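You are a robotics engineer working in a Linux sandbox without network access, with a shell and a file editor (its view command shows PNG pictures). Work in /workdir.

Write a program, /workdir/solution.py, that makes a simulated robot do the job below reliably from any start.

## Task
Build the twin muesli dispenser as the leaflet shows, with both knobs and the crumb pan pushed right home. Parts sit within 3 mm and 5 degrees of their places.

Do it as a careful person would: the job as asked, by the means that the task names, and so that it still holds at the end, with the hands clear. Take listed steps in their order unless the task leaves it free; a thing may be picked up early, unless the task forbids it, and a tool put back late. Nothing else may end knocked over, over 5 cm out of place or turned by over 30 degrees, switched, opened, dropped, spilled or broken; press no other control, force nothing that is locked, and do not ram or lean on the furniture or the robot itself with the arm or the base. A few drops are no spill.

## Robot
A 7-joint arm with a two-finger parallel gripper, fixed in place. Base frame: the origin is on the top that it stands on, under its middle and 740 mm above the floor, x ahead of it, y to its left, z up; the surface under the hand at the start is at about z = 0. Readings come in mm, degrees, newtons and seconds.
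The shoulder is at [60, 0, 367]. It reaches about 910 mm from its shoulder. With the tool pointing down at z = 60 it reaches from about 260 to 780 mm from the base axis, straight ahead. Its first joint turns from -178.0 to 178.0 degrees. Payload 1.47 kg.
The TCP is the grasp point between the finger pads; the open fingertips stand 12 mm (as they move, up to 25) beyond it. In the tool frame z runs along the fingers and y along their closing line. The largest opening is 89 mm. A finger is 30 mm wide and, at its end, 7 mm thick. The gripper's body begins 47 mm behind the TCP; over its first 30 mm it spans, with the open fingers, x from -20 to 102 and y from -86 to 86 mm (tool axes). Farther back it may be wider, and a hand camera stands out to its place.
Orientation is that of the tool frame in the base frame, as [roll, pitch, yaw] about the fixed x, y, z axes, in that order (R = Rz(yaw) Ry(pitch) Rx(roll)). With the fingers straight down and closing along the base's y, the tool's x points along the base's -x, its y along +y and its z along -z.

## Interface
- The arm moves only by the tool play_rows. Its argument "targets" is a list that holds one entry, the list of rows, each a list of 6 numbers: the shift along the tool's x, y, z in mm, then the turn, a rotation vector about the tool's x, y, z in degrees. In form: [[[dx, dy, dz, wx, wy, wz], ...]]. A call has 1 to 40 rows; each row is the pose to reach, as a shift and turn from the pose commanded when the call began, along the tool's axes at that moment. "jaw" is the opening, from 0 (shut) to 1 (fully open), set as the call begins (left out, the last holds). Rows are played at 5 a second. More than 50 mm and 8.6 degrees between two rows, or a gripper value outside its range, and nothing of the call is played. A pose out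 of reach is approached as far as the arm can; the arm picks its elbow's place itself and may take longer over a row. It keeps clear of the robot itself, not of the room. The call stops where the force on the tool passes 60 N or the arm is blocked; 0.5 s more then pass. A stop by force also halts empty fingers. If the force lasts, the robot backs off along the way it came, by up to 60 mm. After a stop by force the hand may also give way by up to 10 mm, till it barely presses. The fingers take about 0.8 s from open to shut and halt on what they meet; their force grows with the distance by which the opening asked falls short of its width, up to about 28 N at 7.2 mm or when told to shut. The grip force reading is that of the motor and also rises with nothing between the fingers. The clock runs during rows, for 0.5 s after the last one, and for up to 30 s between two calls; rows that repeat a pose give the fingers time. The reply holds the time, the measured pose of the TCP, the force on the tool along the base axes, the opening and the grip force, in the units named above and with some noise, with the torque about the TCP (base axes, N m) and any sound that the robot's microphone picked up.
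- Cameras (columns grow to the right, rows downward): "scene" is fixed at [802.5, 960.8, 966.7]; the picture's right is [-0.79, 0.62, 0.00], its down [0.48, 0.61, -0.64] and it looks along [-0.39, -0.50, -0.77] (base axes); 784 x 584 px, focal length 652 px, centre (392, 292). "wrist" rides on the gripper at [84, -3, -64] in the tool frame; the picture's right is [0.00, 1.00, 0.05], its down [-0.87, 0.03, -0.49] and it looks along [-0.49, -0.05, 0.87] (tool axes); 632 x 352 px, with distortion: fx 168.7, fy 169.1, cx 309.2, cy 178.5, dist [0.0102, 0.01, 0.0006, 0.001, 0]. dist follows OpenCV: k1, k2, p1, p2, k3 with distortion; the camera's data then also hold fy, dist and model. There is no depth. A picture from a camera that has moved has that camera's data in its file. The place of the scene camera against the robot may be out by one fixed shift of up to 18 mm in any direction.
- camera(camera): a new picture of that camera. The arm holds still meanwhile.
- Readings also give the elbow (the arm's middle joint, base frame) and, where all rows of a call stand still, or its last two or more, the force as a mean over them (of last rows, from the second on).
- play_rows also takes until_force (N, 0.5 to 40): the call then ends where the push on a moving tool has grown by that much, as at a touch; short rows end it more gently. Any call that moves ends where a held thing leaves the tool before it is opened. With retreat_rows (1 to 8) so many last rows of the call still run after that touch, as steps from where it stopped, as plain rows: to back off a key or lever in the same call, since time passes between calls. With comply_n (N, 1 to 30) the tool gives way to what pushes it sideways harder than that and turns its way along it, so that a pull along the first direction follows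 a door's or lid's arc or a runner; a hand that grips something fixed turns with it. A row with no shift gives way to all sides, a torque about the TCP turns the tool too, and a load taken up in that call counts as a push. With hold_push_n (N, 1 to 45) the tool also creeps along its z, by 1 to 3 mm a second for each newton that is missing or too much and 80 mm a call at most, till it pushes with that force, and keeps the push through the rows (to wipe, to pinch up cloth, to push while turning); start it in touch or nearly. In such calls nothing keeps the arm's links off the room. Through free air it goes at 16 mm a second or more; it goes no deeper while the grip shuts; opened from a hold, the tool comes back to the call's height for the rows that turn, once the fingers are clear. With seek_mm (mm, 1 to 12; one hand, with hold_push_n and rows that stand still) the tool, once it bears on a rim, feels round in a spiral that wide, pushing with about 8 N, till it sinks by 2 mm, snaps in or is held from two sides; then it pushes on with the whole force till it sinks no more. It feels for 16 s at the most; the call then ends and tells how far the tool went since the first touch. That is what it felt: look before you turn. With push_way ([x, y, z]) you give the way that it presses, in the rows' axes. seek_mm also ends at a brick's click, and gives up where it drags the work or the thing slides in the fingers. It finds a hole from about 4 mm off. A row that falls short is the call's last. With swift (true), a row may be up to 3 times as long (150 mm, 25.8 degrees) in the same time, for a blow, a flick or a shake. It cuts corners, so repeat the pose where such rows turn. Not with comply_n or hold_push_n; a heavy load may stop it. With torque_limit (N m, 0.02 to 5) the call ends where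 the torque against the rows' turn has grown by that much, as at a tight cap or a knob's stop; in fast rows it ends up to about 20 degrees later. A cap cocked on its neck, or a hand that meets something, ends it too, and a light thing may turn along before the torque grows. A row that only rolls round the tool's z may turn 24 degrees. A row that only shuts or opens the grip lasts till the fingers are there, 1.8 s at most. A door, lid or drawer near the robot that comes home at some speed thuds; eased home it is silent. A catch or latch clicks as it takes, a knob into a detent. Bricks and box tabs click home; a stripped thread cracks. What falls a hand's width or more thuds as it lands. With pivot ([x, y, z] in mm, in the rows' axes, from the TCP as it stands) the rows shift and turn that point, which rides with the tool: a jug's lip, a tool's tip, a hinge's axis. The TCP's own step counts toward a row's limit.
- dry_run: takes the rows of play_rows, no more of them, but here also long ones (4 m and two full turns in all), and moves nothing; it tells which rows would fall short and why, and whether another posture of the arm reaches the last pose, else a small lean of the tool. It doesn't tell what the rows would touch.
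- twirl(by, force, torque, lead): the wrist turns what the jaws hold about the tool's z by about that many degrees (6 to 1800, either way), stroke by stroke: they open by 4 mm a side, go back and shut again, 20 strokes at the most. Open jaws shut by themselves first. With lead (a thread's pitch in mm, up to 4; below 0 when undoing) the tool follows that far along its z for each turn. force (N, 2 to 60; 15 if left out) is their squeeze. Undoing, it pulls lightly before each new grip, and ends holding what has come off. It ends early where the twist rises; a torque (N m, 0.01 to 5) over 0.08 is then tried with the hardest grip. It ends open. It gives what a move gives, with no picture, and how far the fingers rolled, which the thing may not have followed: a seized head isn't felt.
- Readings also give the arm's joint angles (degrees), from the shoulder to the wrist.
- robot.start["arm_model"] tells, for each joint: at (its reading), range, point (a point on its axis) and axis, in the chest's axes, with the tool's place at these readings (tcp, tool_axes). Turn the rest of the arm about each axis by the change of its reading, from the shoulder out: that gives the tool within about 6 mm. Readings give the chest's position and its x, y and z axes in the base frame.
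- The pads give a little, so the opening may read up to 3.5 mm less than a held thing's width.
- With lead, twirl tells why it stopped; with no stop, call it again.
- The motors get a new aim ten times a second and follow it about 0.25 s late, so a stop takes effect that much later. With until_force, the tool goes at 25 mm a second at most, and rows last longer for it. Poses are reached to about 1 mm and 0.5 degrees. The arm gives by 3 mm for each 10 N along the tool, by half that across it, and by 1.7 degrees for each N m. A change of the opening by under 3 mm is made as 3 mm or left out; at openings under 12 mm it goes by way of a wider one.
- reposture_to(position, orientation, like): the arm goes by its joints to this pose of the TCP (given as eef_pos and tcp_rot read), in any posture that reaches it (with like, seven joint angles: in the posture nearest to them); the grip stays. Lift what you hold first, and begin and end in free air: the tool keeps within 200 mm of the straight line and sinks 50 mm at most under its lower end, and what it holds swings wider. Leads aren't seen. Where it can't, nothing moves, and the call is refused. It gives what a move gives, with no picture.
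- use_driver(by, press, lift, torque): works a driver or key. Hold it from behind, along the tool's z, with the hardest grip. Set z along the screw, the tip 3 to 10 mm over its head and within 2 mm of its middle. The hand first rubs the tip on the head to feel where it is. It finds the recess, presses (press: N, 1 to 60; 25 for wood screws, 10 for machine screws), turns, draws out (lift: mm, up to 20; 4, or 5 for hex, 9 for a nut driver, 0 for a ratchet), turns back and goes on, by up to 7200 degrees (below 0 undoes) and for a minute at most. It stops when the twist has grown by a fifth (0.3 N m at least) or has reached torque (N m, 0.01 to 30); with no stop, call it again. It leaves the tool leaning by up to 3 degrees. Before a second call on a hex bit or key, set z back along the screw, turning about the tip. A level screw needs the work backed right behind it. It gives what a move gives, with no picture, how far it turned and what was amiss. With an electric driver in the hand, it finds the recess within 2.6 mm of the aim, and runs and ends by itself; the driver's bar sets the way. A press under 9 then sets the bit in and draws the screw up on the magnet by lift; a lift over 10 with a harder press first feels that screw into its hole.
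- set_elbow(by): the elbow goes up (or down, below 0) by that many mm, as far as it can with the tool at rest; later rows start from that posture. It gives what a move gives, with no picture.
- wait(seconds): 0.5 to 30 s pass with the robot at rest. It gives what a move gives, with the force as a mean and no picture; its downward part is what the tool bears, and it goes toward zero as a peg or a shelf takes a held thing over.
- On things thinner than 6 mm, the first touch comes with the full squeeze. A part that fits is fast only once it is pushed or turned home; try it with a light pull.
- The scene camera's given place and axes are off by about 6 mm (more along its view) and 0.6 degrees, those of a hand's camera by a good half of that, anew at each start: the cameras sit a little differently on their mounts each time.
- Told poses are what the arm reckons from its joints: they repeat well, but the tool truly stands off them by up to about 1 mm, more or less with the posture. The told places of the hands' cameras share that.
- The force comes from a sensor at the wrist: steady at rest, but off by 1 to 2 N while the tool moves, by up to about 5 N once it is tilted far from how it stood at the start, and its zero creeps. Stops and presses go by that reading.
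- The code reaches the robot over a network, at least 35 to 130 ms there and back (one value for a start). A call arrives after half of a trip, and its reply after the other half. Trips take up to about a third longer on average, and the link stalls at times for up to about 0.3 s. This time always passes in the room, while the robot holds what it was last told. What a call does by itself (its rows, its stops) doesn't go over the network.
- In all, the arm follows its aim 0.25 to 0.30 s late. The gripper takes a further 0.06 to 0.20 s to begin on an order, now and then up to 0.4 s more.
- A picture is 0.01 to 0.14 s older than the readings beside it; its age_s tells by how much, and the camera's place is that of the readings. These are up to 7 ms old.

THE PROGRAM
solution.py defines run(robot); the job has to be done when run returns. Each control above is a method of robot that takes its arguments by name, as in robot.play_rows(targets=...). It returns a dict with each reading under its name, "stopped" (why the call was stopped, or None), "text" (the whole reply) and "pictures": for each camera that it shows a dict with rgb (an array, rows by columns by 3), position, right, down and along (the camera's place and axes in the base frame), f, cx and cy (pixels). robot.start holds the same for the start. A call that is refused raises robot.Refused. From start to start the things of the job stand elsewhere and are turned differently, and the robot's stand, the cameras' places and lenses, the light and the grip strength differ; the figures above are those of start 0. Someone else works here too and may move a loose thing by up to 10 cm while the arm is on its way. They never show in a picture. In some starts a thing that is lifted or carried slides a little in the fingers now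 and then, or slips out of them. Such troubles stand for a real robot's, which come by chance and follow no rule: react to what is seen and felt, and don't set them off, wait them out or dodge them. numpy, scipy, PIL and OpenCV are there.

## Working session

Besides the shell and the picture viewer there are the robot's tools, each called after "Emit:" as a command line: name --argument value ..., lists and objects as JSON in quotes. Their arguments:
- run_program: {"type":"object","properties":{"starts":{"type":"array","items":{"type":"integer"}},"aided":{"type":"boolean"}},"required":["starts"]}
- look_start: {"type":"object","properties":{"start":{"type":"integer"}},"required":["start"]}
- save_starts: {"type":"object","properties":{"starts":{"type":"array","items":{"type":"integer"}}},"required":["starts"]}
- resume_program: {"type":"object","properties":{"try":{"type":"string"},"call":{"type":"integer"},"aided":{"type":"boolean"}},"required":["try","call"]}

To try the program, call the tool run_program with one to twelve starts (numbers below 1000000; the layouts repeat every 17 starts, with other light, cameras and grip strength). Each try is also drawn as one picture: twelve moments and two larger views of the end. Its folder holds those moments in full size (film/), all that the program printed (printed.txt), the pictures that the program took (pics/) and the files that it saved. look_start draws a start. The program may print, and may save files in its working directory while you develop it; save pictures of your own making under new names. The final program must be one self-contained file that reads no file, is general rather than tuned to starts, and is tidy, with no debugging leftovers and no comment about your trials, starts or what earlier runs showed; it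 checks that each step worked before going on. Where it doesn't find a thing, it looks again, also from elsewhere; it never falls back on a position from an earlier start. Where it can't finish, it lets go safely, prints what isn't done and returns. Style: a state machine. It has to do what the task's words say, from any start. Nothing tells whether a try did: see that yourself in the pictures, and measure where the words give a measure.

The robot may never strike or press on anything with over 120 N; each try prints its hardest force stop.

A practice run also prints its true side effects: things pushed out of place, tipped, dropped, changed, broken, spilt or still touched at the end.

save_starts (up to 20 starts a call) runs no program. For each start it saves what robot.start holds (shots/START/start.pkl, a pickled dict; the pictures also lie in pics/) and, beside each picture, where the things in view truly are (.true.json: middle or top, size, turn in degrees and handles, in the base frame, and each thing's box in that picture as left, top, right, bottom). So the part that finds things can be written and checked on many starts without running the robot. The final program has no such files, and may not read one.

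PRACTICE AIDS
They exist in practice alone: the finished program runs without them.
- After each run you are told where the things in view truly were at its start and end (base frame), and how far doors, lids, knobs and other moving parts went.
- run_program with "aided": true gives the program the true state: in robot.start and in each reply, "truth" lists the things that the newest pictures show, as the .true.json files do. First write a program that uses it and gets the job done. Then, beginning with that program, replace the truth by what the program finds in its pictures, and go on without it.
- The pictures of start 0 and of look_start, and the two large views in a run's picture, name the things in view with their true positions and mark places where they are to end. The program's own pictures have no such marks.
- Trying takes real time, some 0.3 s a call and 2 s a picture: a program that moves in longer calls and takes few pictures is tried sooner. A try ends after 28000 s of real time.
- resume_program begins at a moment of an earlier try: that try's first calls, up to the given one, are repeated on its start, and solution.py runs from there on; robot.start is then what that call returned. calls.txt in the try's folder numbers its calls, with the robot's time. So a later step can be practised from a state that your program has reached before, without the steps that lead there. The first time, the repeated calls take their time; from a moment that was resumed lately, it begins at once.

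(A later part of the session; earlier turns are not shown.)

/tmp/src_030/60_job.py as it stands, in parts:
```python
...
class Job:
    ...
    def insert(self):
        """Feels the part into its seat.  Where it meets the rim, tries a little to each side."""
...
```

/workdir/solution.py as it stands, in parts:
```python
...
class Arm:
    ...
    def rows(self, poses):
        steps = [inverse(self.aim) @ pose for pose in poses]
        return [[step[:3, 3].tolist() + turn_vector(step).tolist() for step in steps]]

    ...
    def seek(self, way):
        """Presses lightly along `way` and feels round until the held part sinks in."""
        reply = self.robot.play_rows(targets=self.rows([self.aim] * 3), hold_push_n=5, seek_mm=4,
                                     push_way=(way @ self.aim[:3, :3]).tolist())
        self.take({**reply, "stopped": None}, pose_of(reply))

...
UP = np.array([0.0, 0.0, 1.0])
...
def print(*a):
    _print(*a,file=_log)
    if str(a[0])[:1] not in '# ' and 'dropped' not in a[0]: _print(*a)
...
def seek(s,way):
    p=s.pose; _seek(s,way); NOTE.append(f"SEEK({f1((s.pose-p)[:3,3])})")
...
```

```bash
cd /workdir && cat build.py && grep -n "DEV" src/*.py && wc -l src/*.py && ls
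```

```text
import glob,sys
s='\n\n'.join(open(f).read() for f in sorted(glob.glob('/workdir/src/*.py'))+sys.argv[1:])
open('/workdir/solution.py','w').write(s); compile(s,'s','exec'); print(len(s.splitlines()),'lines')
src/37_world.py:199:        self.log = [thing.score for thing in distinct(best + nearby)]  # DEV
src/37_world.py:318:        self.seen = best.pose  # DEV
src/60_job.py:386:        self.walls = walls[:]  # DEV
src/60_job.py:392:                self.walls.append(carry(arm.pose, foot) @ back)  # DEV
    22 src/00_head.py
   185 src/10_geometry.py
   200 src/20_parts.py
   136 src/25_robot.py
   210 src/30_vision.py
   170 src/35_find.py
   369 src/37_world.py
   106 src/40_arm.py
   458 src/50_plan.py
   551 src/60_job.py
  2407 total
a.txt
b.txt
base.py
both.sh
build.py
crop.py
dev.py
ed.py
ends.sh
f_more.py
f_parts.py
f_stand.py
lg.sh
m14.pkl
mont.py
pics
rp.py
runs
shapefit.py
shots
solution.py
src
start0
t.py
t2.py
t3.py
t_chk.py
t_creep.py
t_drops.py
t_drops2.py
t_end.py
t_find.py
t_hb.py
t_held.py
t_held2.py
t_held3.py
t_hist.py
t_hop.py
t_inhand.py
t_knob.py
t_limb.py
t_mc.py
t_mem.py
t_moves.py
t_pan.py
t_pitch.py
t_plan.py
t_refind.py
t_rev.py
t_seat.py
t_sl.py
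t_slide.py
t_stand.py
t_stat.py
t_sup.py
t_sv.py
t_whl.py
tr.py
truemounts.pkl
v
x_aid.py
x_drop.py
x_log.py
x_resume.py
x_sg.py
x_stop.py
x_survey.py
x_t.py
```

```bash
cd /workdir && cat src/40_arm.py src/60_job.py
```

```text
# --------------------------------------------------------------------------
# Moving the arm
# --------------------------------------------------------------------------

class Stuck(Exception):
    """A move that cannot be made, or was cut short."""


def pose_of(reply):
    pose = shift(*reply["eef_pos"])
    pose[:3, :3] = Rotation.from_euler("xyz", reply["tcp_rot"], degrees=True).as_matrix()
    return pose


class Arm:
    """The robot's controls.  `pose` is where the tool is, `aim` where it was told to be."""

    def __init__(self, robot):
        self.robot = robot
        self.take(robot.start, pose_of(robot.start))
        self.chain = Chain(robot.start)
        lens = carry(inverse(self.pose), robot.start["pictures"]["wrist"]["position"])
        self.lens = tuple(lens.round())
        self.mounts = {"wrist": np.eye(4), "scene": np.eye(4)}

    def take(self, reply, aim):
        """Keeps a call's readings, and raises Stuck if it did not get to its aim."""
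        self.pose, self.joints = pose_of(reply), np.array(reply["joint angles"], float)
        self.gap, self.force = reply["finger_gap"], np.array(reply["force"], float)
        self.aim = aim
        if reply["stopped"] or max(apart(aim, self.pose)) > 8:
            if reply["stopped"] or length(self.force) < 12:  # or else the arm only gives
                self.aim = self.pose
            raise Stuck(reply["stopped"] or "the arm fell short")

    def rows(self, poses):
        steps = [inverse(self.aim) @ pose for pose in poses]
        return [[step[:3, 3].tolist() + turn_vector(step).tolist() for step in steps]]

    def trace(self, poses, **options):
        """Goes through the poses, one a row."""
        poses = poses + poses[-1:]
        for first in range(0, len(poses), 40):
            batch = poses[first:first + 40]
            self.take(self.robot.play_rows(targets=self.rows(batch), **options), batch[-1])

    def move(self, target, step=30.0, **options):
        """Goes straight to the target, `step` mm a row."""
        self.trace(between(self.aim, target, step), **options)

    def move_by(self, offset, step=30.0, **options):
        self.move(shift(*offset) @ self.aim, step, **options)

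    def inch(self, offset, arrived):
        """Repeats a tiny step, a limited number of times, until `arrived()` holds."""
        for _ in range(16):
            if not arrived():
                self.move_by(offset)

    def settle(self, target):
        """Goes the last bit to the target, making up for the play in the joints."""
        for _ in range(3):
            if max(apart(target, self.pose)) > 0.35:
                self.move(target @ inverse(self.pose) @ self.aim, 6)

    def swing(self, joints, pose=None):
        """Goes by the joints to a posture, in legs that are short enough to be foreseen."""
        pose = self.chain.place(joints)[0] if pose is None else pose
        stops, last = [(joints, pose)], self.joints
        while stops:
            joints, pose = stops[-1]
            stride = np.abs((joints - last) / (55, 55, 55, 55, 60, 60, 130)).max()
            if stride < 1:
                angles = Rotation.from_matrix(pose[:3, :3]).as_euler("xyz", degrees=True)
                try:
                    self.take(self.robot.reposture_to(position=pose[:3, 3].tolist(),
                                                      orientation=angles.tolist(), like=joints.tolist()), pose)
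                    last = stops.pop()[0]
                    continue
                except self.robot.Refused:
                    if stride < 0.15:
                        self.move(pose)
                        last = stops.pop()[0]
                        continue
            halfway = (joints + last) / 2
            stops.append((halfway, self.chain.place(halfway)[0]))

    def seek(self, way):
        """Presses lightly along `way` and feels round until the held part sinks in."""
        reply = self.robot.play_rows(targets=self.rows([self.aim] * 3), hold_push_n=5, seek_mm=4,
                                     push_way=(way @ self.aim[:3, :3]).tolist())
        self.take({**reply, "stopped": None}, pose_of(reply))

    def open_to(self, gap):
        """Sets the opening and waits for the fingers."""
        self.trace([self.aim] * 5, jaw=float(np.clip(gap / WIDEST, 0, 1)))

    def look(self, camera):
        """A new picture, with the parts of the robot that may be in its way."""
        parts = [Thing("hand", self.pose, body=hand_body(round(self.gap))), PEDESTAL]
        limbs = [rod(self.chain.shoulder * (1, 1, 0.4), self.chain.shoulder, 65)]
        if camera == "scene":
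            parts[0].body = hand_body(round(self.gap), self.lens)
            limbs += [rod(*limb) for limb in self.chain.limbs(self.joints)]
        parts.append(Thing("arm", SAME, body=Body(limbs)))
        return View(self.robot.camera(camera=camera)["pictures"][camera], camera, self.mounts, parts)
# --------------------------------------------------------------------------
# The job
# --------------------------------------------------------------------------

State = enum.Enum("State", "SURVEY SEARCH CHOOSE APPROACH SLIDE GRASP CARRY LOWER THREAD RELEASE "
                           "STEADY WITHDRAW PUSH CHECK REVISIT RECOVER FINISH DONE")

TOUCH = 2.2  # newtons that tell of a touch
DRAG = 1.0  # a level push of so many newtons may already slide the stand
DROOP = 0.9  # mm by which the tip of a held knob hangs low
GIVE = 0.15  # mm by which the arm gives sideways to each newton
PECKS = (0, 1), (0, -1), (1, 0), (-1, 0), (1, 1), (-1, -1), (1, -1), (-1, 1), (0, 0)  # where a seat is tried
PATIENCE = 10  # troubles with one step before the job is given up


class Job:
    """The state machine.  Each state is a method that returns the next state."""

    def __init__(self, robot):
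        self.arm = Arm(robot)
        self.world = World(self.arm.mounts)
        self.strategy = Strategy(self.arm, self.world)
        self.plan = self.part = None
        self.step = None  # None while a part is only moved to a better place
        self.hold = self.first_hold = None  # the tool's pose on the part while it is held: now, and at first
        self.felt = defaultdict(lambda: np.inf)  # by part: how far short of its place it was felt to stop
        self.views = []  # the pictures since anything was last moved
        self.way_back = []  # poses that lead back to free air, the nearest last
        self.revisits = [step for step in STEPS if step.part.endswith("tag")]  # still to be made
        self.troubles = Counter()  # by the number of parts that were seated
        self.fumbles = self.sweeps = 0  # troubles with the present grip; sweeps of the table

    def run(self):
        state = State.SURVEY
        while state is not State.DONE:
            try:
                state = getattr(self, state.name.lower())()
            except (Stuck, self.arm.robot.Refused) as trouble:
                print(f"{state.name}: {trouble}")
                self.troubles[len(self.world.seated)] += 1
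                hopeless = max(self.troubles.values()) > PATIENCE + 3
                state = State.FINISH if hopeless else State.RECOVER

    # ---- what the states share

    @property
    def steps_left(self):
        return [step for step in STEPS if step.label not in self.world.seated]

    @property
    def goal(self):
        goals = self.world.goals(self.step) if self.step else [self.plan.goal]
        return min(goals, key=lambda goal: apart(goal, self.plan.goal)[1])

    @property
    def target(self):
        """The tool's pose with the held part at its goal."""
        return self.goal @ self.hold

    @property
    def legs(self):
        return self.world.legs(self.step) if self.step else self.plan.put.legs

    @property
    def gripping(self):
        """Whether the opening fits the part, which may at first lie askew between the pads."""
        width, skew = self.plan.grip.width, apart(self.plan.take, self.plan.hold)[1]
        return max(1.2, width - 5) < self.arm.gap < width + 3.5 + 0.7 * skew

    def look(self, *cameras):
        """New pictures, which also tell anew how a held part sits in the hand."""
        if self.hold is None:
            return [self.arm.look(camera) for camera in cameras]
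        if not self.gripping:
            raise Stuck(f"the {self.part.name} has slipped")
        self.part.pose = self.arm.pose @ inverse(self.hold)
        views = [self.arm.look(camera) for camera in cameras]
        self.world.follow_held(self.part, self.arm.pose @ inverse(self.first_hold), self.arm.gap, views)
        self.hold = inverse(self.part.pose) @ self.arm.pose
        return views

    def look_down(self, spot, facing, height=HIGH):
        """A picture from above a spot, or from as near to that as the arm gets."""
        chain, planner = self.arm.chain, self.strategy.planner()
        bearing, radius = chain.bearing(spot), np.clip(length((spot - chain.shoulder)[:2]), 290, 660)
        for nearer, side in itertools.product((0, 60 if radius > 450 else -60), (0, -15, 15)):
            cost, ends = planner.viewpoint(chain.around(bearing, radius - nearer, height)
                                           @ turn(z=facing + side - bearing) @ DOWN)
            if cost < 50 and self.route(ends[0][1]):
                self.travel(*ends[0])
                return self.look("wrist")
        return []

    def look_closely(self, thing):
        """Pictures of a thing from two sides."""
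        views = []
        for pose, joints in self.strategy.planner().lookouts(thing, 2, self.arm.joints):
            if self.route(joints):
                self.travel(pose, joints)
                views += self.look("wrist")
        return views + self.look("scene")

    def sweep(self):
        """Pictures of the whole table from both cameras, from other places each time."""
        world, views = self.world, []
        stagger = (0, 70, -70)[self.sweeps % 3]
        height = max(HIGH, *(thing.world(thing.body.corners)[:, 2].max() + 80 for thing in world.built))
        self.sweeps += 1
        self.arm.open_to(WIDEST)
        for facing, spots in ((90, [(-380, -20), (-200, -20), (0, -20), (200, -20)]),
                              (-90, [(100, 130), (400, -60), (200, -130), (-20, -130), (-230, -130), (-430, -80)])):
            for x, y in spots:
                spot = world.stand.world((x + stagger, y - abs(stagger) / 2, 0))
                views += self.look_down(spot, heading(world.stand.pose) + facing, height)
                views += self.look("scene") if abs(x) >= 400 else []
        return views

    def route(self, joints):
        """The stops on the way to a posture, round everything that is known."""
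        planner = self.strategy.planner(None if self.hold is None else self.part)
        return planner.route(self.arm.joints, joints, planner.riders(self.arm.gap, self.part, self.hold))

    def travel(self, pose, joints):
        """Goes to a pose in free air."""
        route = self.route(joints)
        if not route:
            raise Stuck("there is no clear way")
        self.way_back = []
        for stop in route[:-1]:
            self.arm.swing(stop)
        self.arm.swing(joints, pose)

    def close_in(self, visit, contact):
        """Goes gently from free air to a part.  `contact()` gives the tool's pose there, as of the last moment."""
        arm, self.way_back = self.arm, [visit.empty[0]]
        arm.move(shift(*visit.back) @ visit.contact)
        close = shift(*0.7 * visit.back) @ contact()
        self.way_back.append(arm.aim)
        arm.move(close, 10)
        arm.settle(close)
        arm.move_by(-0.7 * visit.back, 4, until_force=5)

    def creep(self, end, way, free, past):
        """Feels along `way` to `past` mm beyond the place `end`, giving way sideways.

        `free` is the force reading without any touch.  Returns how far short of
        `end` the tool was stopped, or None if nothing stopped it.
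        """
        arm, rubs, drags = self.arm, 0, 0
        guided = (end - arm.pose[:3, 3]) @ way - 20
        while True:
            push, short = arm.force - free, (end - arm.pose[:3, 3]) @ way
            against, sideways = -push @ way, push - way * (push @ way)
            sideways *= GIVE * (length(sideways) > 0.8)
            rubs = rubs + 1 if against > TOUCH else 0
            drags = drags + against if against > DRAG and abs(way[2]) < 0.5 else min(3, drags / 2)
            entering = sideways.any() and short > 3
            if rubs > (2 if entering else 0) or drags > (9 if entering else 3):
                return short
            if short < -past:
                return None
            stride = np.clip(short - 1.5, 1.2, 8 if short < guided else 2.2)
            arm.move_by(sideways + (0 if rubs else 1 if against > DRAG or drags > 0.6 else stride) * way)

    def look_ahead(self):
        """A look at the held part and the stand, which must both still be about where the plan has them."""
        views = self.look("wrist", "scene")
        self.world.follow_stand(views)
        if max(apart(self.target, self.plan.put.contact)) > 9:
            raise Stuck("the stand or the part has shifted")
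        return views[0]

    def sits(self, part, step, views):
        """Whether the pictures show the part in its seat.  If it was felt home, they have only to bear that out."""
        part.score = self.world.follow_seated(part, step, views)
        distance, angle = misfit(part, self.world.seat(step))
        felt_home = self.felt[part] < 2.5 and part.name not in PUSH_POINTS
        return part.score > World.FAINT and distance < (7 if felt_home else 3.5) and angle < 5

    # ---- the states

    def survey(self):
        """Finds the stand, and from it how the hand's camera really sits."""
        arm, world, chain = self.arm, self.world, self.arm.chain
        arm.move_by(max(0, HIGH + 20 - arm.pose[2, 3]) * UP, jaw=1.0)
        scene = arm.look("scene")
        centre = scene.eye - scene.told[:3, 2] * scene.eye[2] / scene.told[2, 2]
        radius, views = length((centre - chain.shoulder)[:2]) + 20, []
        for side in (-15, 10, 40, -45, 70, -75):
            spot = chain.around(chain.bearing(centre) + side, radius, 0)
            views += self.look_down(spot[:3, 3], heading(spot))
            if len(views) > 1 and world.find_stand(views, spot[:3, 3]):
                break
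        else:
            return State.FINISH
        spot = world.stand.world((-30, -40, 0))
        for side in (-110, 0, 110):
            views += self.look_down(spot, chain.bearing(spot) + side, world.table + 240)
        self.views = views + self.sweep()
        world.calibrate_wrist([view for view in self.views if view.camera == "wrist"])
        return State.SEARCH

    def search(self):
        """Finds whatever is missing, with a closer look where the pictures leave a doubt."""
        world = self.world
        views, self.views = self.views or self.sweep(), []
        found = world.find_missing(views)
< truncated lines 314-344 >
...is no way to take the {name}")
        self.plan = plan if plan.track else self.strategy.planner(plan.part).lowered(plan)
        self.part, self.fumbles = plan.part, 0
        return State.APPROACH

    def approach(self):
        """Brings the open fingers around the part, looking at it again on the way."""
        arm, world, part, pick = self.arm, self.world, self.part, self.plan.pick

        def contact(views):
            close_up = len(views) == 1  # it shows only a bit of the part, if anything
            if not best_views(part, views, world.things, 1):
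                return part.pose @ self.plan.take
            if world.follow(part, views) < World.SURE:
                world.relocate(part, views + self.look("scene") if close_up else views)
            if part.score < (0.1 if close_up else World.FAINT):
                world.lose(part)
                raise Stuck(f"the {part.name} is gone")
            pose = part.pose @ self.plan.take
            if max(apart(pose, pick.contact)) > 6:
                raise Stuck(f"the {part.name} is not where it was")
            return pose

        self.strategy.shunned.append(pick.contact)
        self.travel(*pick.empty)
        arm.open_to(pick.opening)
        views = self.look("wrist", "scene")
        if world.follow_others(part, views):
            raise Stuck("something has been moved")
        contact(views)
        self.close_in(pick, lambda: contact(self.look("wrist")))
        contact(self.look("wrist"))
        return State.SLIDE if self.plan.track else State.GRASP

    def slide(self):
        """Bears on the part with the open fingertips and slides it along the table."""
        arm, plan = self.arm, self.plan
        if self.creep(arm.pose[:3, 3], -UP, arm.force, 9) is None:
            raise Stuck(f"the fingers did not meet the {self.part.name}")
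        offset = inverse(plan.pick.contact) @ arm.aim
        arm.trace([pose @ offset for pose in plan.track], hold_push_n=7, push_way=(-arm.aim[2, :3]).tolist())
        self.part.pose, self.part.views = plan.goal, []
        return State.WITHDRAW

    def grasp(self):
        """Shuts the fingers and lifts the part clear."""
        arm, plan = self.arm, self.plan
        if plan.grip.shallow:  # feel for the ground first
            arm.open_to(plan.grip.width + 5)
            free = arm.force
            self.creep(arm.pose[:3, 3], -UP, free, 4)
            arm.move_by((0.5 + 2 * GIVE * (arm.force - free)[2]) * UP)
        arm.open_to(0)
        if not self.gripping:
            arm.open_to(plan.pick.opening)
            if self.part.name == "pan":  # then its handle is on the other side
                self.part.pose = self.part.pose @ HALF_TURN
            raise Stuck(f"the fingers did not close on the {self.part.name}")
        # The pads centre and square the part, but leave it as it is in their own plane.
        off = inverse(self.part.pose @ plan.take) @ arm.pose
        self.hold = self.first_hold = plan.hold @ shift(*off[:3, 3] * (1, 0, 1)) @ turn(y=turn_vector(off)[1])
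        self.part.views, self.part.askew, self.way_back = [], False, [plan.pick.loaded[0]]
        self.felt.pop(self.part, None)
        for leg in plan.pick.legs:
            arm.move_by(leg, 6)
        arm.move(plan.pick.loaded[0], 20)
        return State.CARRY

    def carry(self):
        """Takes the part to just outside its seat."""
        arm, step, world = self.arm, self.step, self.world
        self.travel(*self.plan.put.loaded)
        views, self.way_back = [self.look_ahead()], [arm.aim]
        for offset in np.cumsum(self.legs, 0)[::-1]:
            arm.move(shift(*offset) @ self.target, 5, until_force=6)
            self.way_back.append(arm.aim)
        views.append(self.look_ahead())
        if step:
            world.follow_stand(views)
            if step.into in world.seated:
                refit(world.seated[step.into], views, world.things, (0.6, 0.6, 0, 0, 0, 0.6), (4, 3, 2, 1.5))
        return State.THREAD if step and step.part == "knob" else State.LOWER

    def lower(self):
        """Feels the part down to its place.  Where it meets a rim, tries a little to each side."""
        arm, step, depth, target = self.arm, self.step, self.legs[0][2], self.target
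        arm.settle(shift(z=max(depth - 3, 0.5)) @ target)
        free, slack = arm.force, np.clip(0.23 * depth, 5, 8) if step else 10
        for attempt, (x, y) in enumerate(PECKS):
            short = self.creep(target[:3, 3], -UP, free, 9)
            if step and not step.short and attempt % 4 == 0 and (short or 0) > 0.65 * slack and self.gripping:
                arm.seek(-UP)
                short = self.creep(target[:3, 3], -UP, free, 9)
            if short is None or not self.gripping:
                break
            if short < slack:
                self.felt[self.part] = short
                arm.move_by(0.5 * UP)
                if step and step.part.endswith("tag"):
                    self.centre(free)
                return State.RELEASE
            arm.move_by(4 * UP)
            arm.settle(shift(*self.world.stand.pose[:3, :3] @ (1.5 * x, -1.5 * y, short + 3)) @ target)
        raise Stuck(f"the {self.part.name} does not go in")

    def thread(self):
        """Feels a knob's shaft into its wheel.  A miss slides the stand, so a look follows each try."""
        arm, world, short = self.arm, self.world, length(self.legs[0]) - 6
        free, rise = arm.force, DROOP + np.clip(self.felt.get(world.seated[self.step.into], 0), -1.5, 2)
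        mouth = 43 * self.part.size
        for attempt, (x, z) in enumerate([(0, 0), *PECKS]):
            way, spread = world.stand.pose[:3, 1], 2.4 if short > mouth else 1.3
            arm.settle(shift(*world.stand.pose[:3, :3] @ (spread * x, -short - 3, spread * z + rise)) @ self.target)
            twistable = np.inf if attempt > 1 or "knob" in world.dropped else mouth
            while 8 < (self.creep(self.target[:3, 3], way, free, 5) or 0) < twistable and self.twist(way, free):
                pass
            arm.move_by(-0.5 * way)
            world.follow_stand(self.look("wrist", "scene"))
            short = self.felt[self.part] = (self.target - arm.pose)[:3, 3] @ way
            if short < 8:
                return State.RELEASE
            arm.move_by(-3.5 * way)
        raise Stuck("the knob does not go in")

    def twist(self, way, free):
        """Rolls a pressed knob to and fro until its flats meet those of the wheel.  Tells whether it went on."""
        def roll(angle):
            axis = shift(*(arm.pose @ inverse(self.hold))[:3, 3])
            arm.move(axis @ turn(*way * angle) @ inverse(axis) @ arm.aim)

        arm, rolled, freed = self.arm, 0, False
        for angle in (8, 16, 24, 32, 16, 0, -8, -16, -24, -32):
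            if not freed:
                roll(angle - rolled)
                rolled, eased = angle, (free - arm.force) @ way < DRAG
                freed = eased and self.creep(arm.pose[:3, 3] + 7 * way, way, free, 0) is None
        roll(-rolled)
        return freed

    def centre(self, free):
        """Feels for both walls of a tag's slot and stops midway, where the tag cannot tip far."""
        arm, back, walls = self.arm, self.world.stand.pose[:3, 1], []
        foot = carry(inverse(arm.pose) @ self.goal, (0, 0, 6))
        arm.inch(0.5 * UP, lambda: (arm.force - free)[2] < 0.8)
        arm.move_by(0.5 * UP)
        for way in (back, -back):
            arm.inch(0.3 * way, lambda: (free - arm.force) @ way > 0.8)
            walls.append(carry(arm.pose, foot) @ back)
        self.walls = walls[:]  # DEV
        for _ in range(5):
            off = np.mean(walls) - carry(arm.pose, foot) @ back
            if abs(off) > 0.2:  # the joints stick in a move this small, so it is made with a hop
                target = shift(*off * back) @ arm.aim
                arm.trace([shift(z=height) @ target for height in (1.5, 1.5, 0)])
                self.walls.append(carry(arm.pose, foot) @ back)  # DEV

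    def release(self):
        """Opens the fingers."""
        self.part.pose, self.hold = self.arm.pose @ inverse(self.hold), None
        self.arm.open_to(self.plan.put.opening)
        return State.STEADY if self.step and self.step.part.endswith("tag") else State.WITHDRAW

    def steady(self):
        """With the open fingers around a tag in its slot, sets it upright again if it has tipped."""
        arm = self.arm
        for limit in (2.4, 2.4, 2.7, 3, 3.5):
            if abs(self.world.sway(self.part, self.step, *self.look("wrist"))) < limit:
                break
            free = arm.force
            arm.open_to(0)
            with contextlib.suppress(Stuck):
                self.centre(free)
            arm.open_to(self.plan.put.opening)
        return State.WITHDRAW

    def withdraw(self):
        """Draws the open fingers away."""
        arm, put, step = self.arm, self.plan.put, self.step
        self.way_back = [put.empty[0]]
        arm.move_by(put.back, 10)
        self.views = self.look("wrist")
        arm.move(put.empty[0])
        if step and step.part in PUSH_POINTS and (step.short or self.felt[self.part] > 1.5):
            return State.PUSH
        return State.CHECK

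    def push(self):
        """Pushes the pan or a knob home with the shut fingertips."""
        def home():
            return part.at(world.seat(self.step)).world(PUSH_POINTS[part.name])

        arm, part, world = self.arm, self.part, self.world
        world.follow_stand(self.views)
        way = world.stand.pose[:3, 1]
        stroke = max(1, (home() - part.world(PUSH_POINTS[part.name])) @ way) * way
        push = self.strategy.planner(part).push(home() - stroke, stroke)
        if not push:
            return State.CHECK
        arm.open_to(0)
        self.travel(*push.empty)
        self.way_back = [push.empty[0]]
        arm.move(shift(*push.back) @ push.contact, 15)
        self.way_back.append(arm.aim)
        free, end, before = arm.force, push.contact[:3, 3] + stroke, home()
        for friction in (0, 0.7, 1.4):  # as long as the stand stays put, an early stop is only friction
            short = self.creep(end, way, free - friction * way, 5) or 0
            if short > 3:
                world.follow_stand(self.look("wrist", "scene"))
            if short <= 3 or length(home() - before) > 3:
                break
        part.pose = shift(*-way * max(0, short)) @ world.seat(self.step)
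        arm.move(self.way_back.pop(), 10)
        self.views = self.look("wrist")
        arm.move(push.empty[0])
        return State.CHECK

    def check(self):
        """Makes sure that the part sits right; if it does not, it counts as loose again."""
        world, part, step = self.world, self.part, self.step
        self.views += self.look("wrist", "scene")
        if not step:
            part.pose = self.plan.goal
            if world.follow(part, self.views) < World.SURE:
                world.relocate(part, self.views)
            self.troubles[len(world.seated)] += 0.5
            return State.RECOVER
        world.follow_stand(self.views)
        if self.sits(part, step, self.views) or self.sits(part, step, self.views + self.look_closely(part)):
            part.pose, part.views, world.seated[step.label] = world.seat(step), [], part
            return State.CHOOSE
        return self.mend()

    def revisit(self):
        """Brings the open fingers around a tag again, since fitting the knobs may have shaken it."""
        arm, self.step = self.arm, self.revisits.pop()
        self.part = tag = self.world.seated[self.step.label]
        plan = self.strategy.planner(tag).transfer(tag, [tag.pose], self.world.legs(self.step), [])
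        if not plan:
            return State.CHOOSE
        self.plan = plan
        self.travel(*plan.put.empty)
        arm.open_to(plan.put.opening)
        self.world.follow_stand(self.look("wrist", "scene"))
        if max(apart(tag.pose, plan.goal)) > 4:
            raise Stuck("the stand has shifted")
        self.close_in(plan.put, lambda: tag.pose @ plan.hold)
        return State.STEADY

    def mend(self):
        """The state that sees to a part that does not sit right."""
        world, part = self.world, self.part
        print(f"the {self.step.label} does not sit right")
        self.troubles[len(world.seated)] += 1
        off = (part.middle - part.at(world.seat(self.step)).middle) @ world.stand.pose[:3, :3]
        if part.score < World.FAINT:
            world.lose(part)
        elif part.name in PUSH_POINTS and length(off[::2]) < 4 and self.troubles[len(world.seated)] < 4:
            return State.PUSH
        part.askew = True
        return State.RECOVER

    def recover(self):
        """Backs out into free air, and decides how to go on."""
        arm, world = self.arm, self.world
        weary = self.troubles[len(world.seated)] > PATIENCE
        self.views = []
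        if self.hold is not None:
            with contextlib.suppress(Stuck):  # after a sudden stop the arm may not be at its aim
                arm.open_to(0)
            if not self.gripping:
                if self.way_back and self.step and apart(arm.pose, self.plan.put.contact)[0] < 60:
                    return State.RELEASE
                self.hold = None
                world.lose(self.part)
        while self.way_back:
            arm.move(self.way_back.pop(), 10)
        if self.hold is not None:
            return self.carry_on(weary)
        if weary:
            return State.FINISH
        if not world.scene_known:
            return State.SURVEY
        return State.SEARCH if any(SHAPES[name].grips for name in world.missing()) else State.CHOOSE

    def carry_on(self, weary):
        """Plans anew where the held part goes: to its goal, or else onto the table."""
        self.fumbles += 1
        put = self.strategy.planner(self.part).visit(self.part.at(self.goal), self.hold, self.plan.grip.width, self.legs)
        if put and not weary and self.fumbles % 3:
            self.plan = self.plan._replace(put=put)
        else:
            self.plan, self.step = self.strategy.setting_down(self.plan, self.hold), None
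        return State.CARRY

    def finish(self):
        """Sets down what is still held, takes the hand clear, and tells how far the job got."""
        arm = self.arm
        if self.hold is not None:
            with contextlib.suppress(Stuck):
                arm.move_by((self.world.table - arm.pose[2, 3]) * UP, 5, until_force=4)
            with contextlib.suppress(Stuck):
                arm.open_to(self.plan.pick.opening)
                arm.move_by(-STAND_OFF * arm.pose[:3, 2], 10)
        with contextlib.suppress(Stuck):
            arm.move_by(60 * UP, 5, until_force=8)
        if self.steps_left:
            print("Not fitted:", ", ".join(step.label for step in self.steps_left))
        else:
            print("The dispenser is built.")
        return State.DONE


def run(robot):
    Job(robot).run()
```

```bash
cd /workdir && cat > build.py <<'EOF'
import glob,sys
s='\n\n'.join(open(f).read() for f in sorted(glob.glob('/workdir/src/*.py'))+sys.argv[1:])
if not sys.argv[1:]:
    s=''.join(l for l in s.splitlines(True) if not l.rstrip().endswith('# DEV'))
open('/workdir/solution.py','w').write(s); compile(s,'s','exec'); print(len(s.splitlines()),'lines')
EOF
cat > /tmp/e.py <<'EOF'
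import sys; sys.path.insert(0,'/workdir'); from ed import *
sub(ARM,'''    def seek(self, way):
        """Presses lightly along `way` and feels round until the held part sinks in."""
        reply = self.robot.play_rows(targets=self.rows([self.aim] * 3), hold_push_n=5, seek_mm=4,''','''    def seek(self, way, width):
        """Presses lightly along `way` and feels round, `width` mm wide, until the held part sinks in."""
        reply = self.robot.play_rows(targets=self.rows([self.aim] * 3), hold_push_n=5, seek_mm=width,''')
sub(JOB,"arm.seek(-UP)","arm.seek(-UP, 4 + attempt / 4)")
EOF
grep -n "seek" src/*.py; python3 /tmp/e.py; grep -n "seek" src/*.py; python3 build.py; cp -r src /tmp/src_045; grep -c DEV solution.py; cat src/00_head.py src/10_geometry.py src/20_parts.py
```

```text
src/40_arm.py:88:    def seek(self, way):
src/40_arm.py:90:        reply = self.robot.play_rows(targets=self.rows([self.aim] * 3), hold_push_n=5, seek_mm=4,
src/60_job.py:329:                arm.seek(-UP)
src/40_arm.py:88:    def seek(self, way, width):
src/40_arm.py:90:        reply = self.robot.play_rows(targets=self.rows([self.aim] * 3), hold_push_n=5, seek_mm=width,
src/60_job.py:329:                arm.seek(-UP, 4 + attempt / 4)
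2421 lines
0
"""Builds the twin muesli dispenser.

The parts are found by fitting edge models to the pictures of both cameras.
Grasps and paths are planned against those models, every part is fed into its
seat by feel, and each step is checked before the next.  The job itself is the
state machine `Job` at the end of this file.

Units: mm, degrees, newtons.  Poses are 4x4 matrices in the base frame.
"""
import contextlib
import copy
import enum
import functools
import heapq
import itertools
from collections import Counter, defaultdict, namedtuple

import cv2
import numpy as np
from scipy.optimize import linprog
from scipy.spatial import ConvexHull, cKDTree
from scipy.spatial.transform import Rotation
# --------------------------------------------------------------------------
# Poses and solids
# --------------------------------------------------------------------------

def shift(x=0.0, y=0.0, z=0.0):
    pose = np.eye(4)
    pose[:3, 3] = x, y, z
    return pose


def turn(x=0.0, y=0.0, z=0.0):
    """The turn by a rotation vector."""
    pose = np.eye(4)
    pose[:3, :3] = cv2.Rodrigues(np.radians([x, y, z]).astype(float))[0]
    return pose


def placed(position, axes):
    """The pose with this origin and these x, y and z axes."""
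    pose = shift(*position)
    pose[:3, :3] = Rotation.from_matrix(np.transpose(axes)).as_matrix()
    return pose


def inverse(pose):
    return np.linalg.inv(pose)


def carry(pose, points):
    return np.asarray(points, float) @ pose[:3, :3].T + pose[:3, 3]


def turn_vector(pose):
    return Rotation.from_matrix(pose[:3, :3]).as_rotvec(degrees=True)


def heading(pose):
    return np.degrees(np.arctan2(pose[1, 0], pose[0, 0]))


def wrap(angle):
    return (angle + 180.0) % 360.0 - 180.0


def length(vectors):
    return np.linalg.norm(vectors, axis=-1)


def unit(vectors):
    return vectors / np.maximum(length(vectors), 1e-9)[..., None]


def apart(a, b):
    """Distance and angle between two poses."""
    cosine = (np.sum(a[:3, :3] * b[:3, :3]) - 1) / 2
    return length(a[:3, 3] - b[:3, 3]), np.degrees(np.arccos(np.clip(cosine, -1, 1)))


def between(a, b, step, degrees=8.0):
    """Evenly spaced poses after a, up to b."""
    distance, angle = apart(a, b)
    count = int(max(1, np.ceil(distance / step - 1e-6), np.ceil(angle / degrees)))
    vector = turn_vector(inverse(a) @ b)
    return [shift(*(b[:3, 3] - a[:3, 3]) * k / count) @ a @ turn(*vector * k / count)
            for k in range(1, count + 1)]


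def box(x0, x1, y0, y1, z0, z1):
    return np.array(list(itertools.product((x0, x1), (y0, y1), (z0, z1))), float)


def oblong(half_x, half_y, z, corner=0.0):
    """The corners of a level rectangle, rounded if `corner` gives a radius."""
    angles = np.radians(np.linspace(0, 90, 6) if corner else [0])
    return np.array([(sx * (half_x - corner + corner * np.cos(a)),
                      sy * (half_y - corner + corner * np.sin(a)), z)
                     for sx in (-1, 1) for sy in (-1, 1) for a in angles])


def circle(radius, z, sides=32):
    angles = np.arange(sides) * 2 * np.pi / sides
    return np.column_stack([radius * np.cos(angles), radius * np.sin(angles), np.full(sides, z)])


def loft(*rings):
    return np.vstack(rings)


def walls(low, high, thickness):
    """The four walls of a tube between two rectangles, each (half x, half y, z)."""
    solids = []
    for axis, side in itertools.product((0, 1), (-1, 1)):
        rings = loft(*[oblong(x - inset, y - inset, z)
                       for x, y, z in (low, high) for inset in (0, thickness)])
        solids.append(rings[rings[:, axis] * side > 0])
    return solids


class Body:
    """A union of convex solids, each given by its corners."""

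    def __init__(self, solids):
        self.solids = [np.asarray(solid, float) for solid in solids]
        self.hulls = [ConvexHull(solid) for solid in self.solids]
        faces = [hull.equations[np.unique(hull.equations.round(3), axis=0, return_index=True)[1]]
                 for hull in self.hulls]
        self.planes = np.vstack(faces)
        self.first_plane = np.cumsum([0] + [len(f) for f in faces[:-1]])
        self.corners = np.vstack(self.solids)
        self.wrapping = np.unique(ConvexHull(self.corners).equations.round(3), axis=0)
        self.middle = (self.corners.min(0) + self.corners.max(0)) / 2
        self.radius = length(self.corners - self.middle).max()

    def distance(self, points):
        """A lower bound of each point's distance from the body; below zero inside."""
        heights = points @ self.planes[:, :3].T + self.planes[:, 3]
        return np.maximum.reduceat(heights, self.first_plane, axis=-1).min(-1)

    def hides(self, points, eye):
        """Which of the points the body hides from the eye."""
        start = points @ self.planes[:, :3].T + self.planes[:, 3] + 0.08
        slope = (eye - points) @ self.planes[:, :3].T
        slope[np.abs(slope) < 1e-9] = 1e-9
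        crossing = -start / slope
        enters = np.maximum.reduceat(np.where(slope < 0, crossing, 0), self.first_plane, axis=1)
        leaves = np.minimum.reduceat(np.where(slope > 0, crossing, 1), self.first_plane, axis=1)
        return (enters < leaves).any(1)

    def edges(self):
        """Each edge as (index of one corner, of the other, both faces' normals)."""
        offset = 0
        for hull in self.hulls:
            normals = hull.equations[:, :3]
            for face, neighbours in enumerate(hull.neighbors):
                for k, other in enumerate(neighbours):
                    if other > face and normals[face] @ normals[other] < 0.9999:
                        a, b = np.delete(hull.simplices[face], k) + offset
                        yield a, b, normals[face], normals[other]
            offset += len(hull.points)

    def skin(self, spacing):
        """Points that cover the body's surface."""
        points = []
        for hull in self.hulls:
            for triangle in hull.points[hull.simplices]:
                n = int(np.ceil(length(triangle - np.roll(triangle, 1, 0)).max() / spacing * 1.5))
                i, j = np.triu_indices(n + 1)
                points.append(np.column_stack([i, j - i, n - j]) / n @ triangle)
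        rims = [np.linspace(self.corners[a], self.corners[b],
                            int(length(self.corners[a] - self.corners[b]) / spacing * 1.5) + 2)
                for a, b, _, _ in self.edges()]
        points = np.vstack([self.corners] + rims + points)
        return points[np.unique((points / spacing).round(), axis=0, return_index=True)[1]]


class Outline:
    """Points along the edges of a body, to be matched with edges in pictures."""

    def __init__(self, body, spacing):
        rows = []
        for a, b, one, other in body.edges():
            span = length(body.corners[a] - body.corners[b])
            count = int(min(round(span / spacing + 0.2), 12 + span / spacing / 4))
            rows += [(a, b, (k + 0.5) / count, *one, *other, span / count) for k in range(count)]
        rows = np.array(rows)
        a, b = body.corners[rows[:, 0].astype(int)], body.corners[rows[:, 1].astype(int)]
        points, ways = a + (b - a) * rows[:, 2:3], unit(b - a)
        one, other = rows[:, 3:6], rows[:, 6:9]

        # Edges inside the union, or where two solids join flush, do not show.
        angles = (np.arange(24) + 0.5) * np.pi / 12
        around = (np.cos(angles)[:, None, None] * one
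                  + np.sin(angles)[:, None, None] * np.cross(ways, one))
        filled = (body.distance(points + 0.2 * around) < 0).sum(0)
        sharp = np.sum(one * other, 1) < np.cos(np.radians(25))
        shows = np.where(sharp, (filled != 12) & (filled < 24), filled <= 12)
        keep = np.flatnonzero(shows)
        keep = keep[np.sort(np.unique(points[keep].round(1), axis=0, return_index=True)[1])]
        self.points, self.ways, self.sharp = points[keep], ways[keep], sharp[keep]
        self.one, self.other, self.spans = one[keep], other[keep], rows[keep, 9]

    def showing(self, eye):
        """Which points lie on a sharp edge or on the silhouette of a round face."""
        sight = eye - self.points
        return self.sharp | (np.sum(sight * self.one, 1) * np.sum(sight * self.other, 1) < 0)
# --------------------------------------------------------------------------
# The things on the table, at nominal size
# --------------------------------------------------------------------------

# A way to hold a part.  `frame` is the place between the pads (y: the closing
# line, z: along the fingers), about whose y the tool may lean by up to `span`.
# `bites` are the lengths by which the fingertips may pass that place, the best first.
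# A `shallow` grip takes the edges of a flat thing with the pads' foremost corners.
Grip = namedtuple("Grip", "frame width bites cost shallow span", defaults=[False, 180])

SAME, HALF_TURN, DOWN = np.eye(4), turn(z=180), turn(x=180)


class Shape:
    """One kind of thing.

    `twins` are the turns that leave it looking the same, `rests` the ways in
    which it can lie (the usual one first), and `hue` names its colour.  Other things
    can lie on its `ledges`, each given by its middle, half its width and half its depth.
    What tips over easily is given a wider `berth` by the hand.  The `presses` are
    like grips, but the fingers stay open and bear on a face, to slide the thing along.
    """

    def __init__(self, solids, spacing, twins=(SAME,), rests=(SAME,), grips=(), hue=None,
                 clear=False, ledges=(), berth=0, presses=()):
        self.body, self.presses = Body(solids), presses
        self.twins, self.grips, self.hue, self.clear, self.ledges = twins, grips, hue, clear, ledges
        self.rests = [shift(z=-carry(rest, self.body.corners)[:, 2].min())
                      @ shift(*-carry(rest, self.body.middle)[:2]) @ rest for rest in rests]
        self.outline = Outline(self.body, spacing)
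        self.skin = self.body.skin(max(4.0, 1.4 * spacing))
        self.bounds = self.skin + berth * np.sign(self.skin - self.body.middle)
        cloud = np.random.default_rng(0).uniform(self.skin.min(0), self.skin.max(0), (600, 3))
        self.core = cloud[self.body.distance(cloud) < 0][:60]


def stand_shape():
    solids = [box(-160, 160, -85, 85, 0, 8.5), box(-160, 160, 61, 71.5, 8.5, 111.6),
              box(-160, 160, -35, -7, 111.6, 125), box(-160, 160, 27, 71.5, 111.6, 125),
              box(-48, 48, -7, 27, 111.6, 125)]
    for side in (-1, 1):
        solids += [box(side * 88, side * 160, -7, 27, 111.6, 125),
                   box(side * 106.7, side * 112.7, -85, 58, 8.5, 16.5)]
        solids += [wall + (side * 128.2, -24, 0)
                   for wall in walls((28.7, 5.6, 125), (28.7, 5.6, 137), 3)]
    return Shape(solids, 4, ledges=[((0, 18, 125), 160, 53), ((0, 0, 8.5), 160, 85)])


def pan_shape():
    rim = loft(oblong(104, 54, 4.5), oblong(100, 50, 4.5), oblong(105, 55, 14), oblong(102.5, 52.5, 14))
    solids = [box(-104, 104, -54, 54, 0, 4.5), box(-25, 25, -54.5, -50.5, 2, 36.3)]
    solids += [rim[rim[:, axis] * side > 0] for axis in (0, 1) for side in (-1, 1)]
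    return Shape(solids, 2.5, grips=[Grip(shift(0, -52.5, 27) @ DOWN, 4, (10, 4), 0)])


def tag_shape(hue):
    solids = [loft(oblong(24, 1.2, 0), oblong(25, 2, 2), oblong(25, 2, 45))]
    grips = [Grip(shift(x, 0, 38) @ DOWN, 4, (15, 8, 3), abs(x)) for x in (0, -12, 12, -24, 24)]
    grips += [Grip(shift(z=35) @ turn(z=90) @ DOWN, 50, (10,), 30)]
    grips += [Grip(shift(0, 4, z) @ turn(x=90) @ turn(z=90), 50, (4,), 40 + abs(z - 34), True) for z in (34, 40, 22, 8)]
    grips += [Grip(shift(x, 4, 22.5) @ turn(x=90), 45, (4,), 60 + abs(x), True) for x in (0, -18, 18)]
    return Shape(solids, 1.5, (SAME, HALF_TURN), (SAME, turn(x=90)), grips, hue, berth=2.5)


def chute_shape():
    solids = [loft(oblong(17.4, 14.4, 0), oblong(19.4, 16.4, 3), oblong(19.4, 16.4, 24)),
              box(-28, 28, -23, 23, 24, 27)]
    for side in (-1, 1):
        solids += [box(side * 25, side * 28, -23, 23, 24, 94), box(-28, 28, side * 20, side * 23, 24, 45.5)]
        solids += [box(end * 8.6, end * 28, side * 20, side * 23, 45.5, 94) for end in (-1, 1)]
    grips = [Grip(shift(z=76) @ turn(z=90) @ DOWN, 56, (16, 6, -4), 0), Grip(shift(z=76) @ DOWN, 46, (16, 6, -4), 3)]
    grips += [Grip(shift(26.5, 0, 86) @ turn(z=90) @ DOWN, 3, (10, 4), 20),
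              Grip(shift(0, 21.5, 86) @ DOWN, 3, (10, 4), 20)]
    return Shape(solids, 2, (SAME, HALF_TURN), (SAME, turn(x=90), turn(y=90), DOWN), grips, "red")


def wheel_shape():
    """Its axle lies along y."""
    solids = [carry(turn(x=90), loft(circle(8, -28), circle(8, 28)))]
    solids += [carry(turn(y=angle), box(-22.5, 22.5, -18.5, 18.5, -1.5, 1.5)) for angle in (0, 60, 120)]
    twins = [turn(y=angle) @ end for angle in range(0, 360, 60) for end in (SAME, HALF_TURN)]
    grips = [Grip(DOWN, 56, (11, 8), 0), Grip(turn(x=90), 40.5, (11,), 15), Grip(turn(z=90) @ DOWN, 45, (11,), 20)]
    return Shape(solids, 2, twins, (SAME, turn(x=90)), grips, "blue")


def knob_shape():
    """Its shaft points along y, from the outer face of its head."""
    shaft = carry(turn(z=30), loft(circle(4.6, 24, 6), circle(4.6, 67, 6), circle(2.7, 72, 6)))
    solids = [loft(circle(9, 0), circle(9, 0.8)), loft(circle(15.5, 0.8), circle(15.5, 24)), shaft]
    grips = [Grip(shift(y=y) @ turn(y=roll) @ turn(z=90) @ DOWN, 31.5, (9, 5), cost + abs(roll) / 10)
             for roll in (0, -15, 15, 30) for y, cost in ((1, 0), (12, 10))]
    return Shape([carry(turn(x=-90), solid) for solid in solids], 1.5,
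                 [turn(y=angle) for angle in range(0, 360, 60)], (SAME, turn(x=90)), grips, "dark")


def hopper_shape():
    solids = [box(-24.4, 24.4, -19.4, 19.4, 0, 17), loft(oblong(24.4, 19.4, 17), oblong(55, 42.5, 48.5))]
    solids += walls((55, 42.5, 48.5), (55, 42.5, 149), 3)
    grips = [Grip(shift(x, 41, 134) @ DOWN, 3, (15, 6), abs(x) / 3) for x in (0, -20, 20)]
    grips += [Grip(shift(53.5, y, 134) @ turn(z=90) @ DOWN, 3, (15, 6), 4 + abs(y) / 3) for y in (0, -12, 12)]
    grips += [Grip(shift(z=-2) @ turn(z=angle), width, (17, 11), 20, span=90) for angle, width in ((0, 38.8), (90, 48.8))]
    presses = [Grip(turn(z=side) @ shift(0, half, 99) @ turn(x=90) @ turn(z=angle), 60, (-4,), 0, True, 45)
               for side, half in ((0, 42.5), (90, 55)) for angle in range(0, 180, 30)]
    return Shape(solids, 2.5, (SAME, HALF_TURN), (SAME, turn(x=90), turn(y=90), DOWN), grips,
                 clear=True, presses=presses)


def lid_shape():
    solids = [loft(oblong(49.3, 36.8, 0), oblong(51.3, 38.8, 2), oblong(51.3, 38.8, 8)),
              box(-57, 57, -44.5, 44.5, 8, 11),
              loft(circle(6, 11), circle(6, 22)), loft(circle(11, 22), circle(11, 33))]
    grips = [Grip(shift(z=27.5) @ turn(z=angle) @ DOWN, 22, (11, 5), 0) for angle in range(0, 180, 15)]
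    return Shape(solids, 2, (SAME, HALF_TURN), grips=grips, ledges=[((0, 0, 11), 57, 44)])


def rest_shape():
    solids = [box(-56.5, 56.5, -40, 40, 0, 6), box(-53.2, -25.2, 19.2, 28.4, 6, 17),
              box(-53.2, -44.2, 19.2, 28.4, 17, 23), box(-34.2, -25.2, 19.2, 28.4, 17, 23)]
    solids += [wall + (25.7, -20.3, 0) for wall in walls((28.6, 5.6, 6), (28.6, 5.6, 18), 3)]
    return Shape(solids, 3, hue="wood", ledges=[((0, 0, 6), 60, 44)])


def holder_shape():
    solids = [box(-50, 50, -40, 40, 0, 5.5)] + walls((35.5, 30.8, 5.5), (35.5, 30.8, 23), 10.3)
    return Shape(solids, 3, (SAME, HALF_TURN), (SAME, DOWN), hue="wood")


def leaflet_shape():
    board = loft(oblong(221.5, 1.5, 0) + (0, -100, 0), oblong(221.5, 1.5, 280) + (0, 50, 0))
    return Shape([box(-221.5, 221.5, -101.5, 101.5, 0, 3), board], 8)


SHAPES = {
    "stand": stand_shape(), "pan": pan_shape(),
    "muesli tag": tag_shape("green"), "granola tag": tag_shape("orange"),
    "chute": chute_shape(), "wheel": wheel_shape(), "knob": knob_shape(),
    "hopper": hopper_shape(), "lid": lid_shape(), "rest": rest_shape(), "holder": holder_shape(),
    "leaflet": leaflet_shape(),
}

# The leaflet's steps.  Each part has its `seat` on the stand (x: to the right as
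# seen from the front, y: to the back) and goes `into` another.  Where the hand has
# no room at the seat, it sets the part down `short` of it, to the front.  The
# `legs` lead from there out into the open; the part comes in along them.
Step = namedtuple("Step", "label part seat into legs short", defaults=[0])
SIDES = (("left", -68), ("right", 68))
STEPS = [
    Step("crumb pan", "pan", shift(0, 5, 10), "stand", [(0, 0, 21), (0, -60, 0)], 55),
    Step("muesli tag", "muesli tag", shift(-128.2, -24, 125), "stand", [(0, 0, 26)]),
    Step("granola tag", "granola tag", shift(128.2, -24, 125), "stand", [(0, 0, 26)]),
    *[Step(f"{side} chute", "chute", shift(x, 10, 101), "stand", [(0, 0, 38)]) for side, x in SIDES],
    *[Step(f"{side} wheel", "wheel", shift(x, 10, 154.5), f"{side} chute", [(0, 0, 76)]) for side, x in SIDES],
    *[Step(f"{side} knob", "knob", shift(x, -40.5, 154.5), f"{side} wheel", [(0, -57, 0)]) for side, x in SIDES],
    *[Step(f"{side} hopper", "hopper", shift(x, 10, 181), f"{side} chute", [(0, 0, 28)]) for side, x in SIDES],
    *[Step(f"{side} lid", "lid", shift(x, 10, 322), f"{side} hopper", [(0, 0, 22)]) for side, x in SIDES],
]
# The parts that are pushed home, and the point on each that takes the push.
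PUSH_POINTS = {"pan": (0, -54.5, 20), "knob": (0, 0, 0)}


class Thing:
    """A shape at a place and a size."""

    def __init__(self, name, pose, size=1.0, body=None, askew=False):
        self.name, self.pose, self.size = name, pose, size
        self.shape = SHAPES.get(name)
        self.body = body or self.shape.body
        self.askew = askew  # whether it leans on something, rather than lying in one of its ways
        self.views, self.score = [], 0  # the best pictures of it at this place, and how well they show it

    def at(self, pose):
        return Thing(self.name, pose, self.size, self.body, self.askew)

    def world(self, points):
        return carry(self.pose, np.asarray(points, float) * self.size)

    def local(self, points):
        return carry(inverse(self.pose), points) / self.size

    def frame(self, nominal):
        """Where a pose that is given on the nominal shape lies."""
        return self.pose @ shift(*nominal[:3, 3] * (self.size - 1)) @ nominal

    @property
    def middle(self):
        return self.world(self.body.middle)

    @property
    def foot(self):
        return self.world(self.body.corners)[:, 2].min()

    def hides(self, points, eye):
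        """Which of the points it hides from the eye."""
        rays, middle = unit(points - eye), self.middle - eye
        near = length(middle - (rays @ middle)[:, None] * rays) < self.body.radius * self.size
        index = np.flatnonzero(near)
        for first in range(0, len(index), 4000):
            batch = index[first:first + 4000]
            near[batch] = self.body.hides(self.local(points[batch]), self.local(eye))
        return near
```

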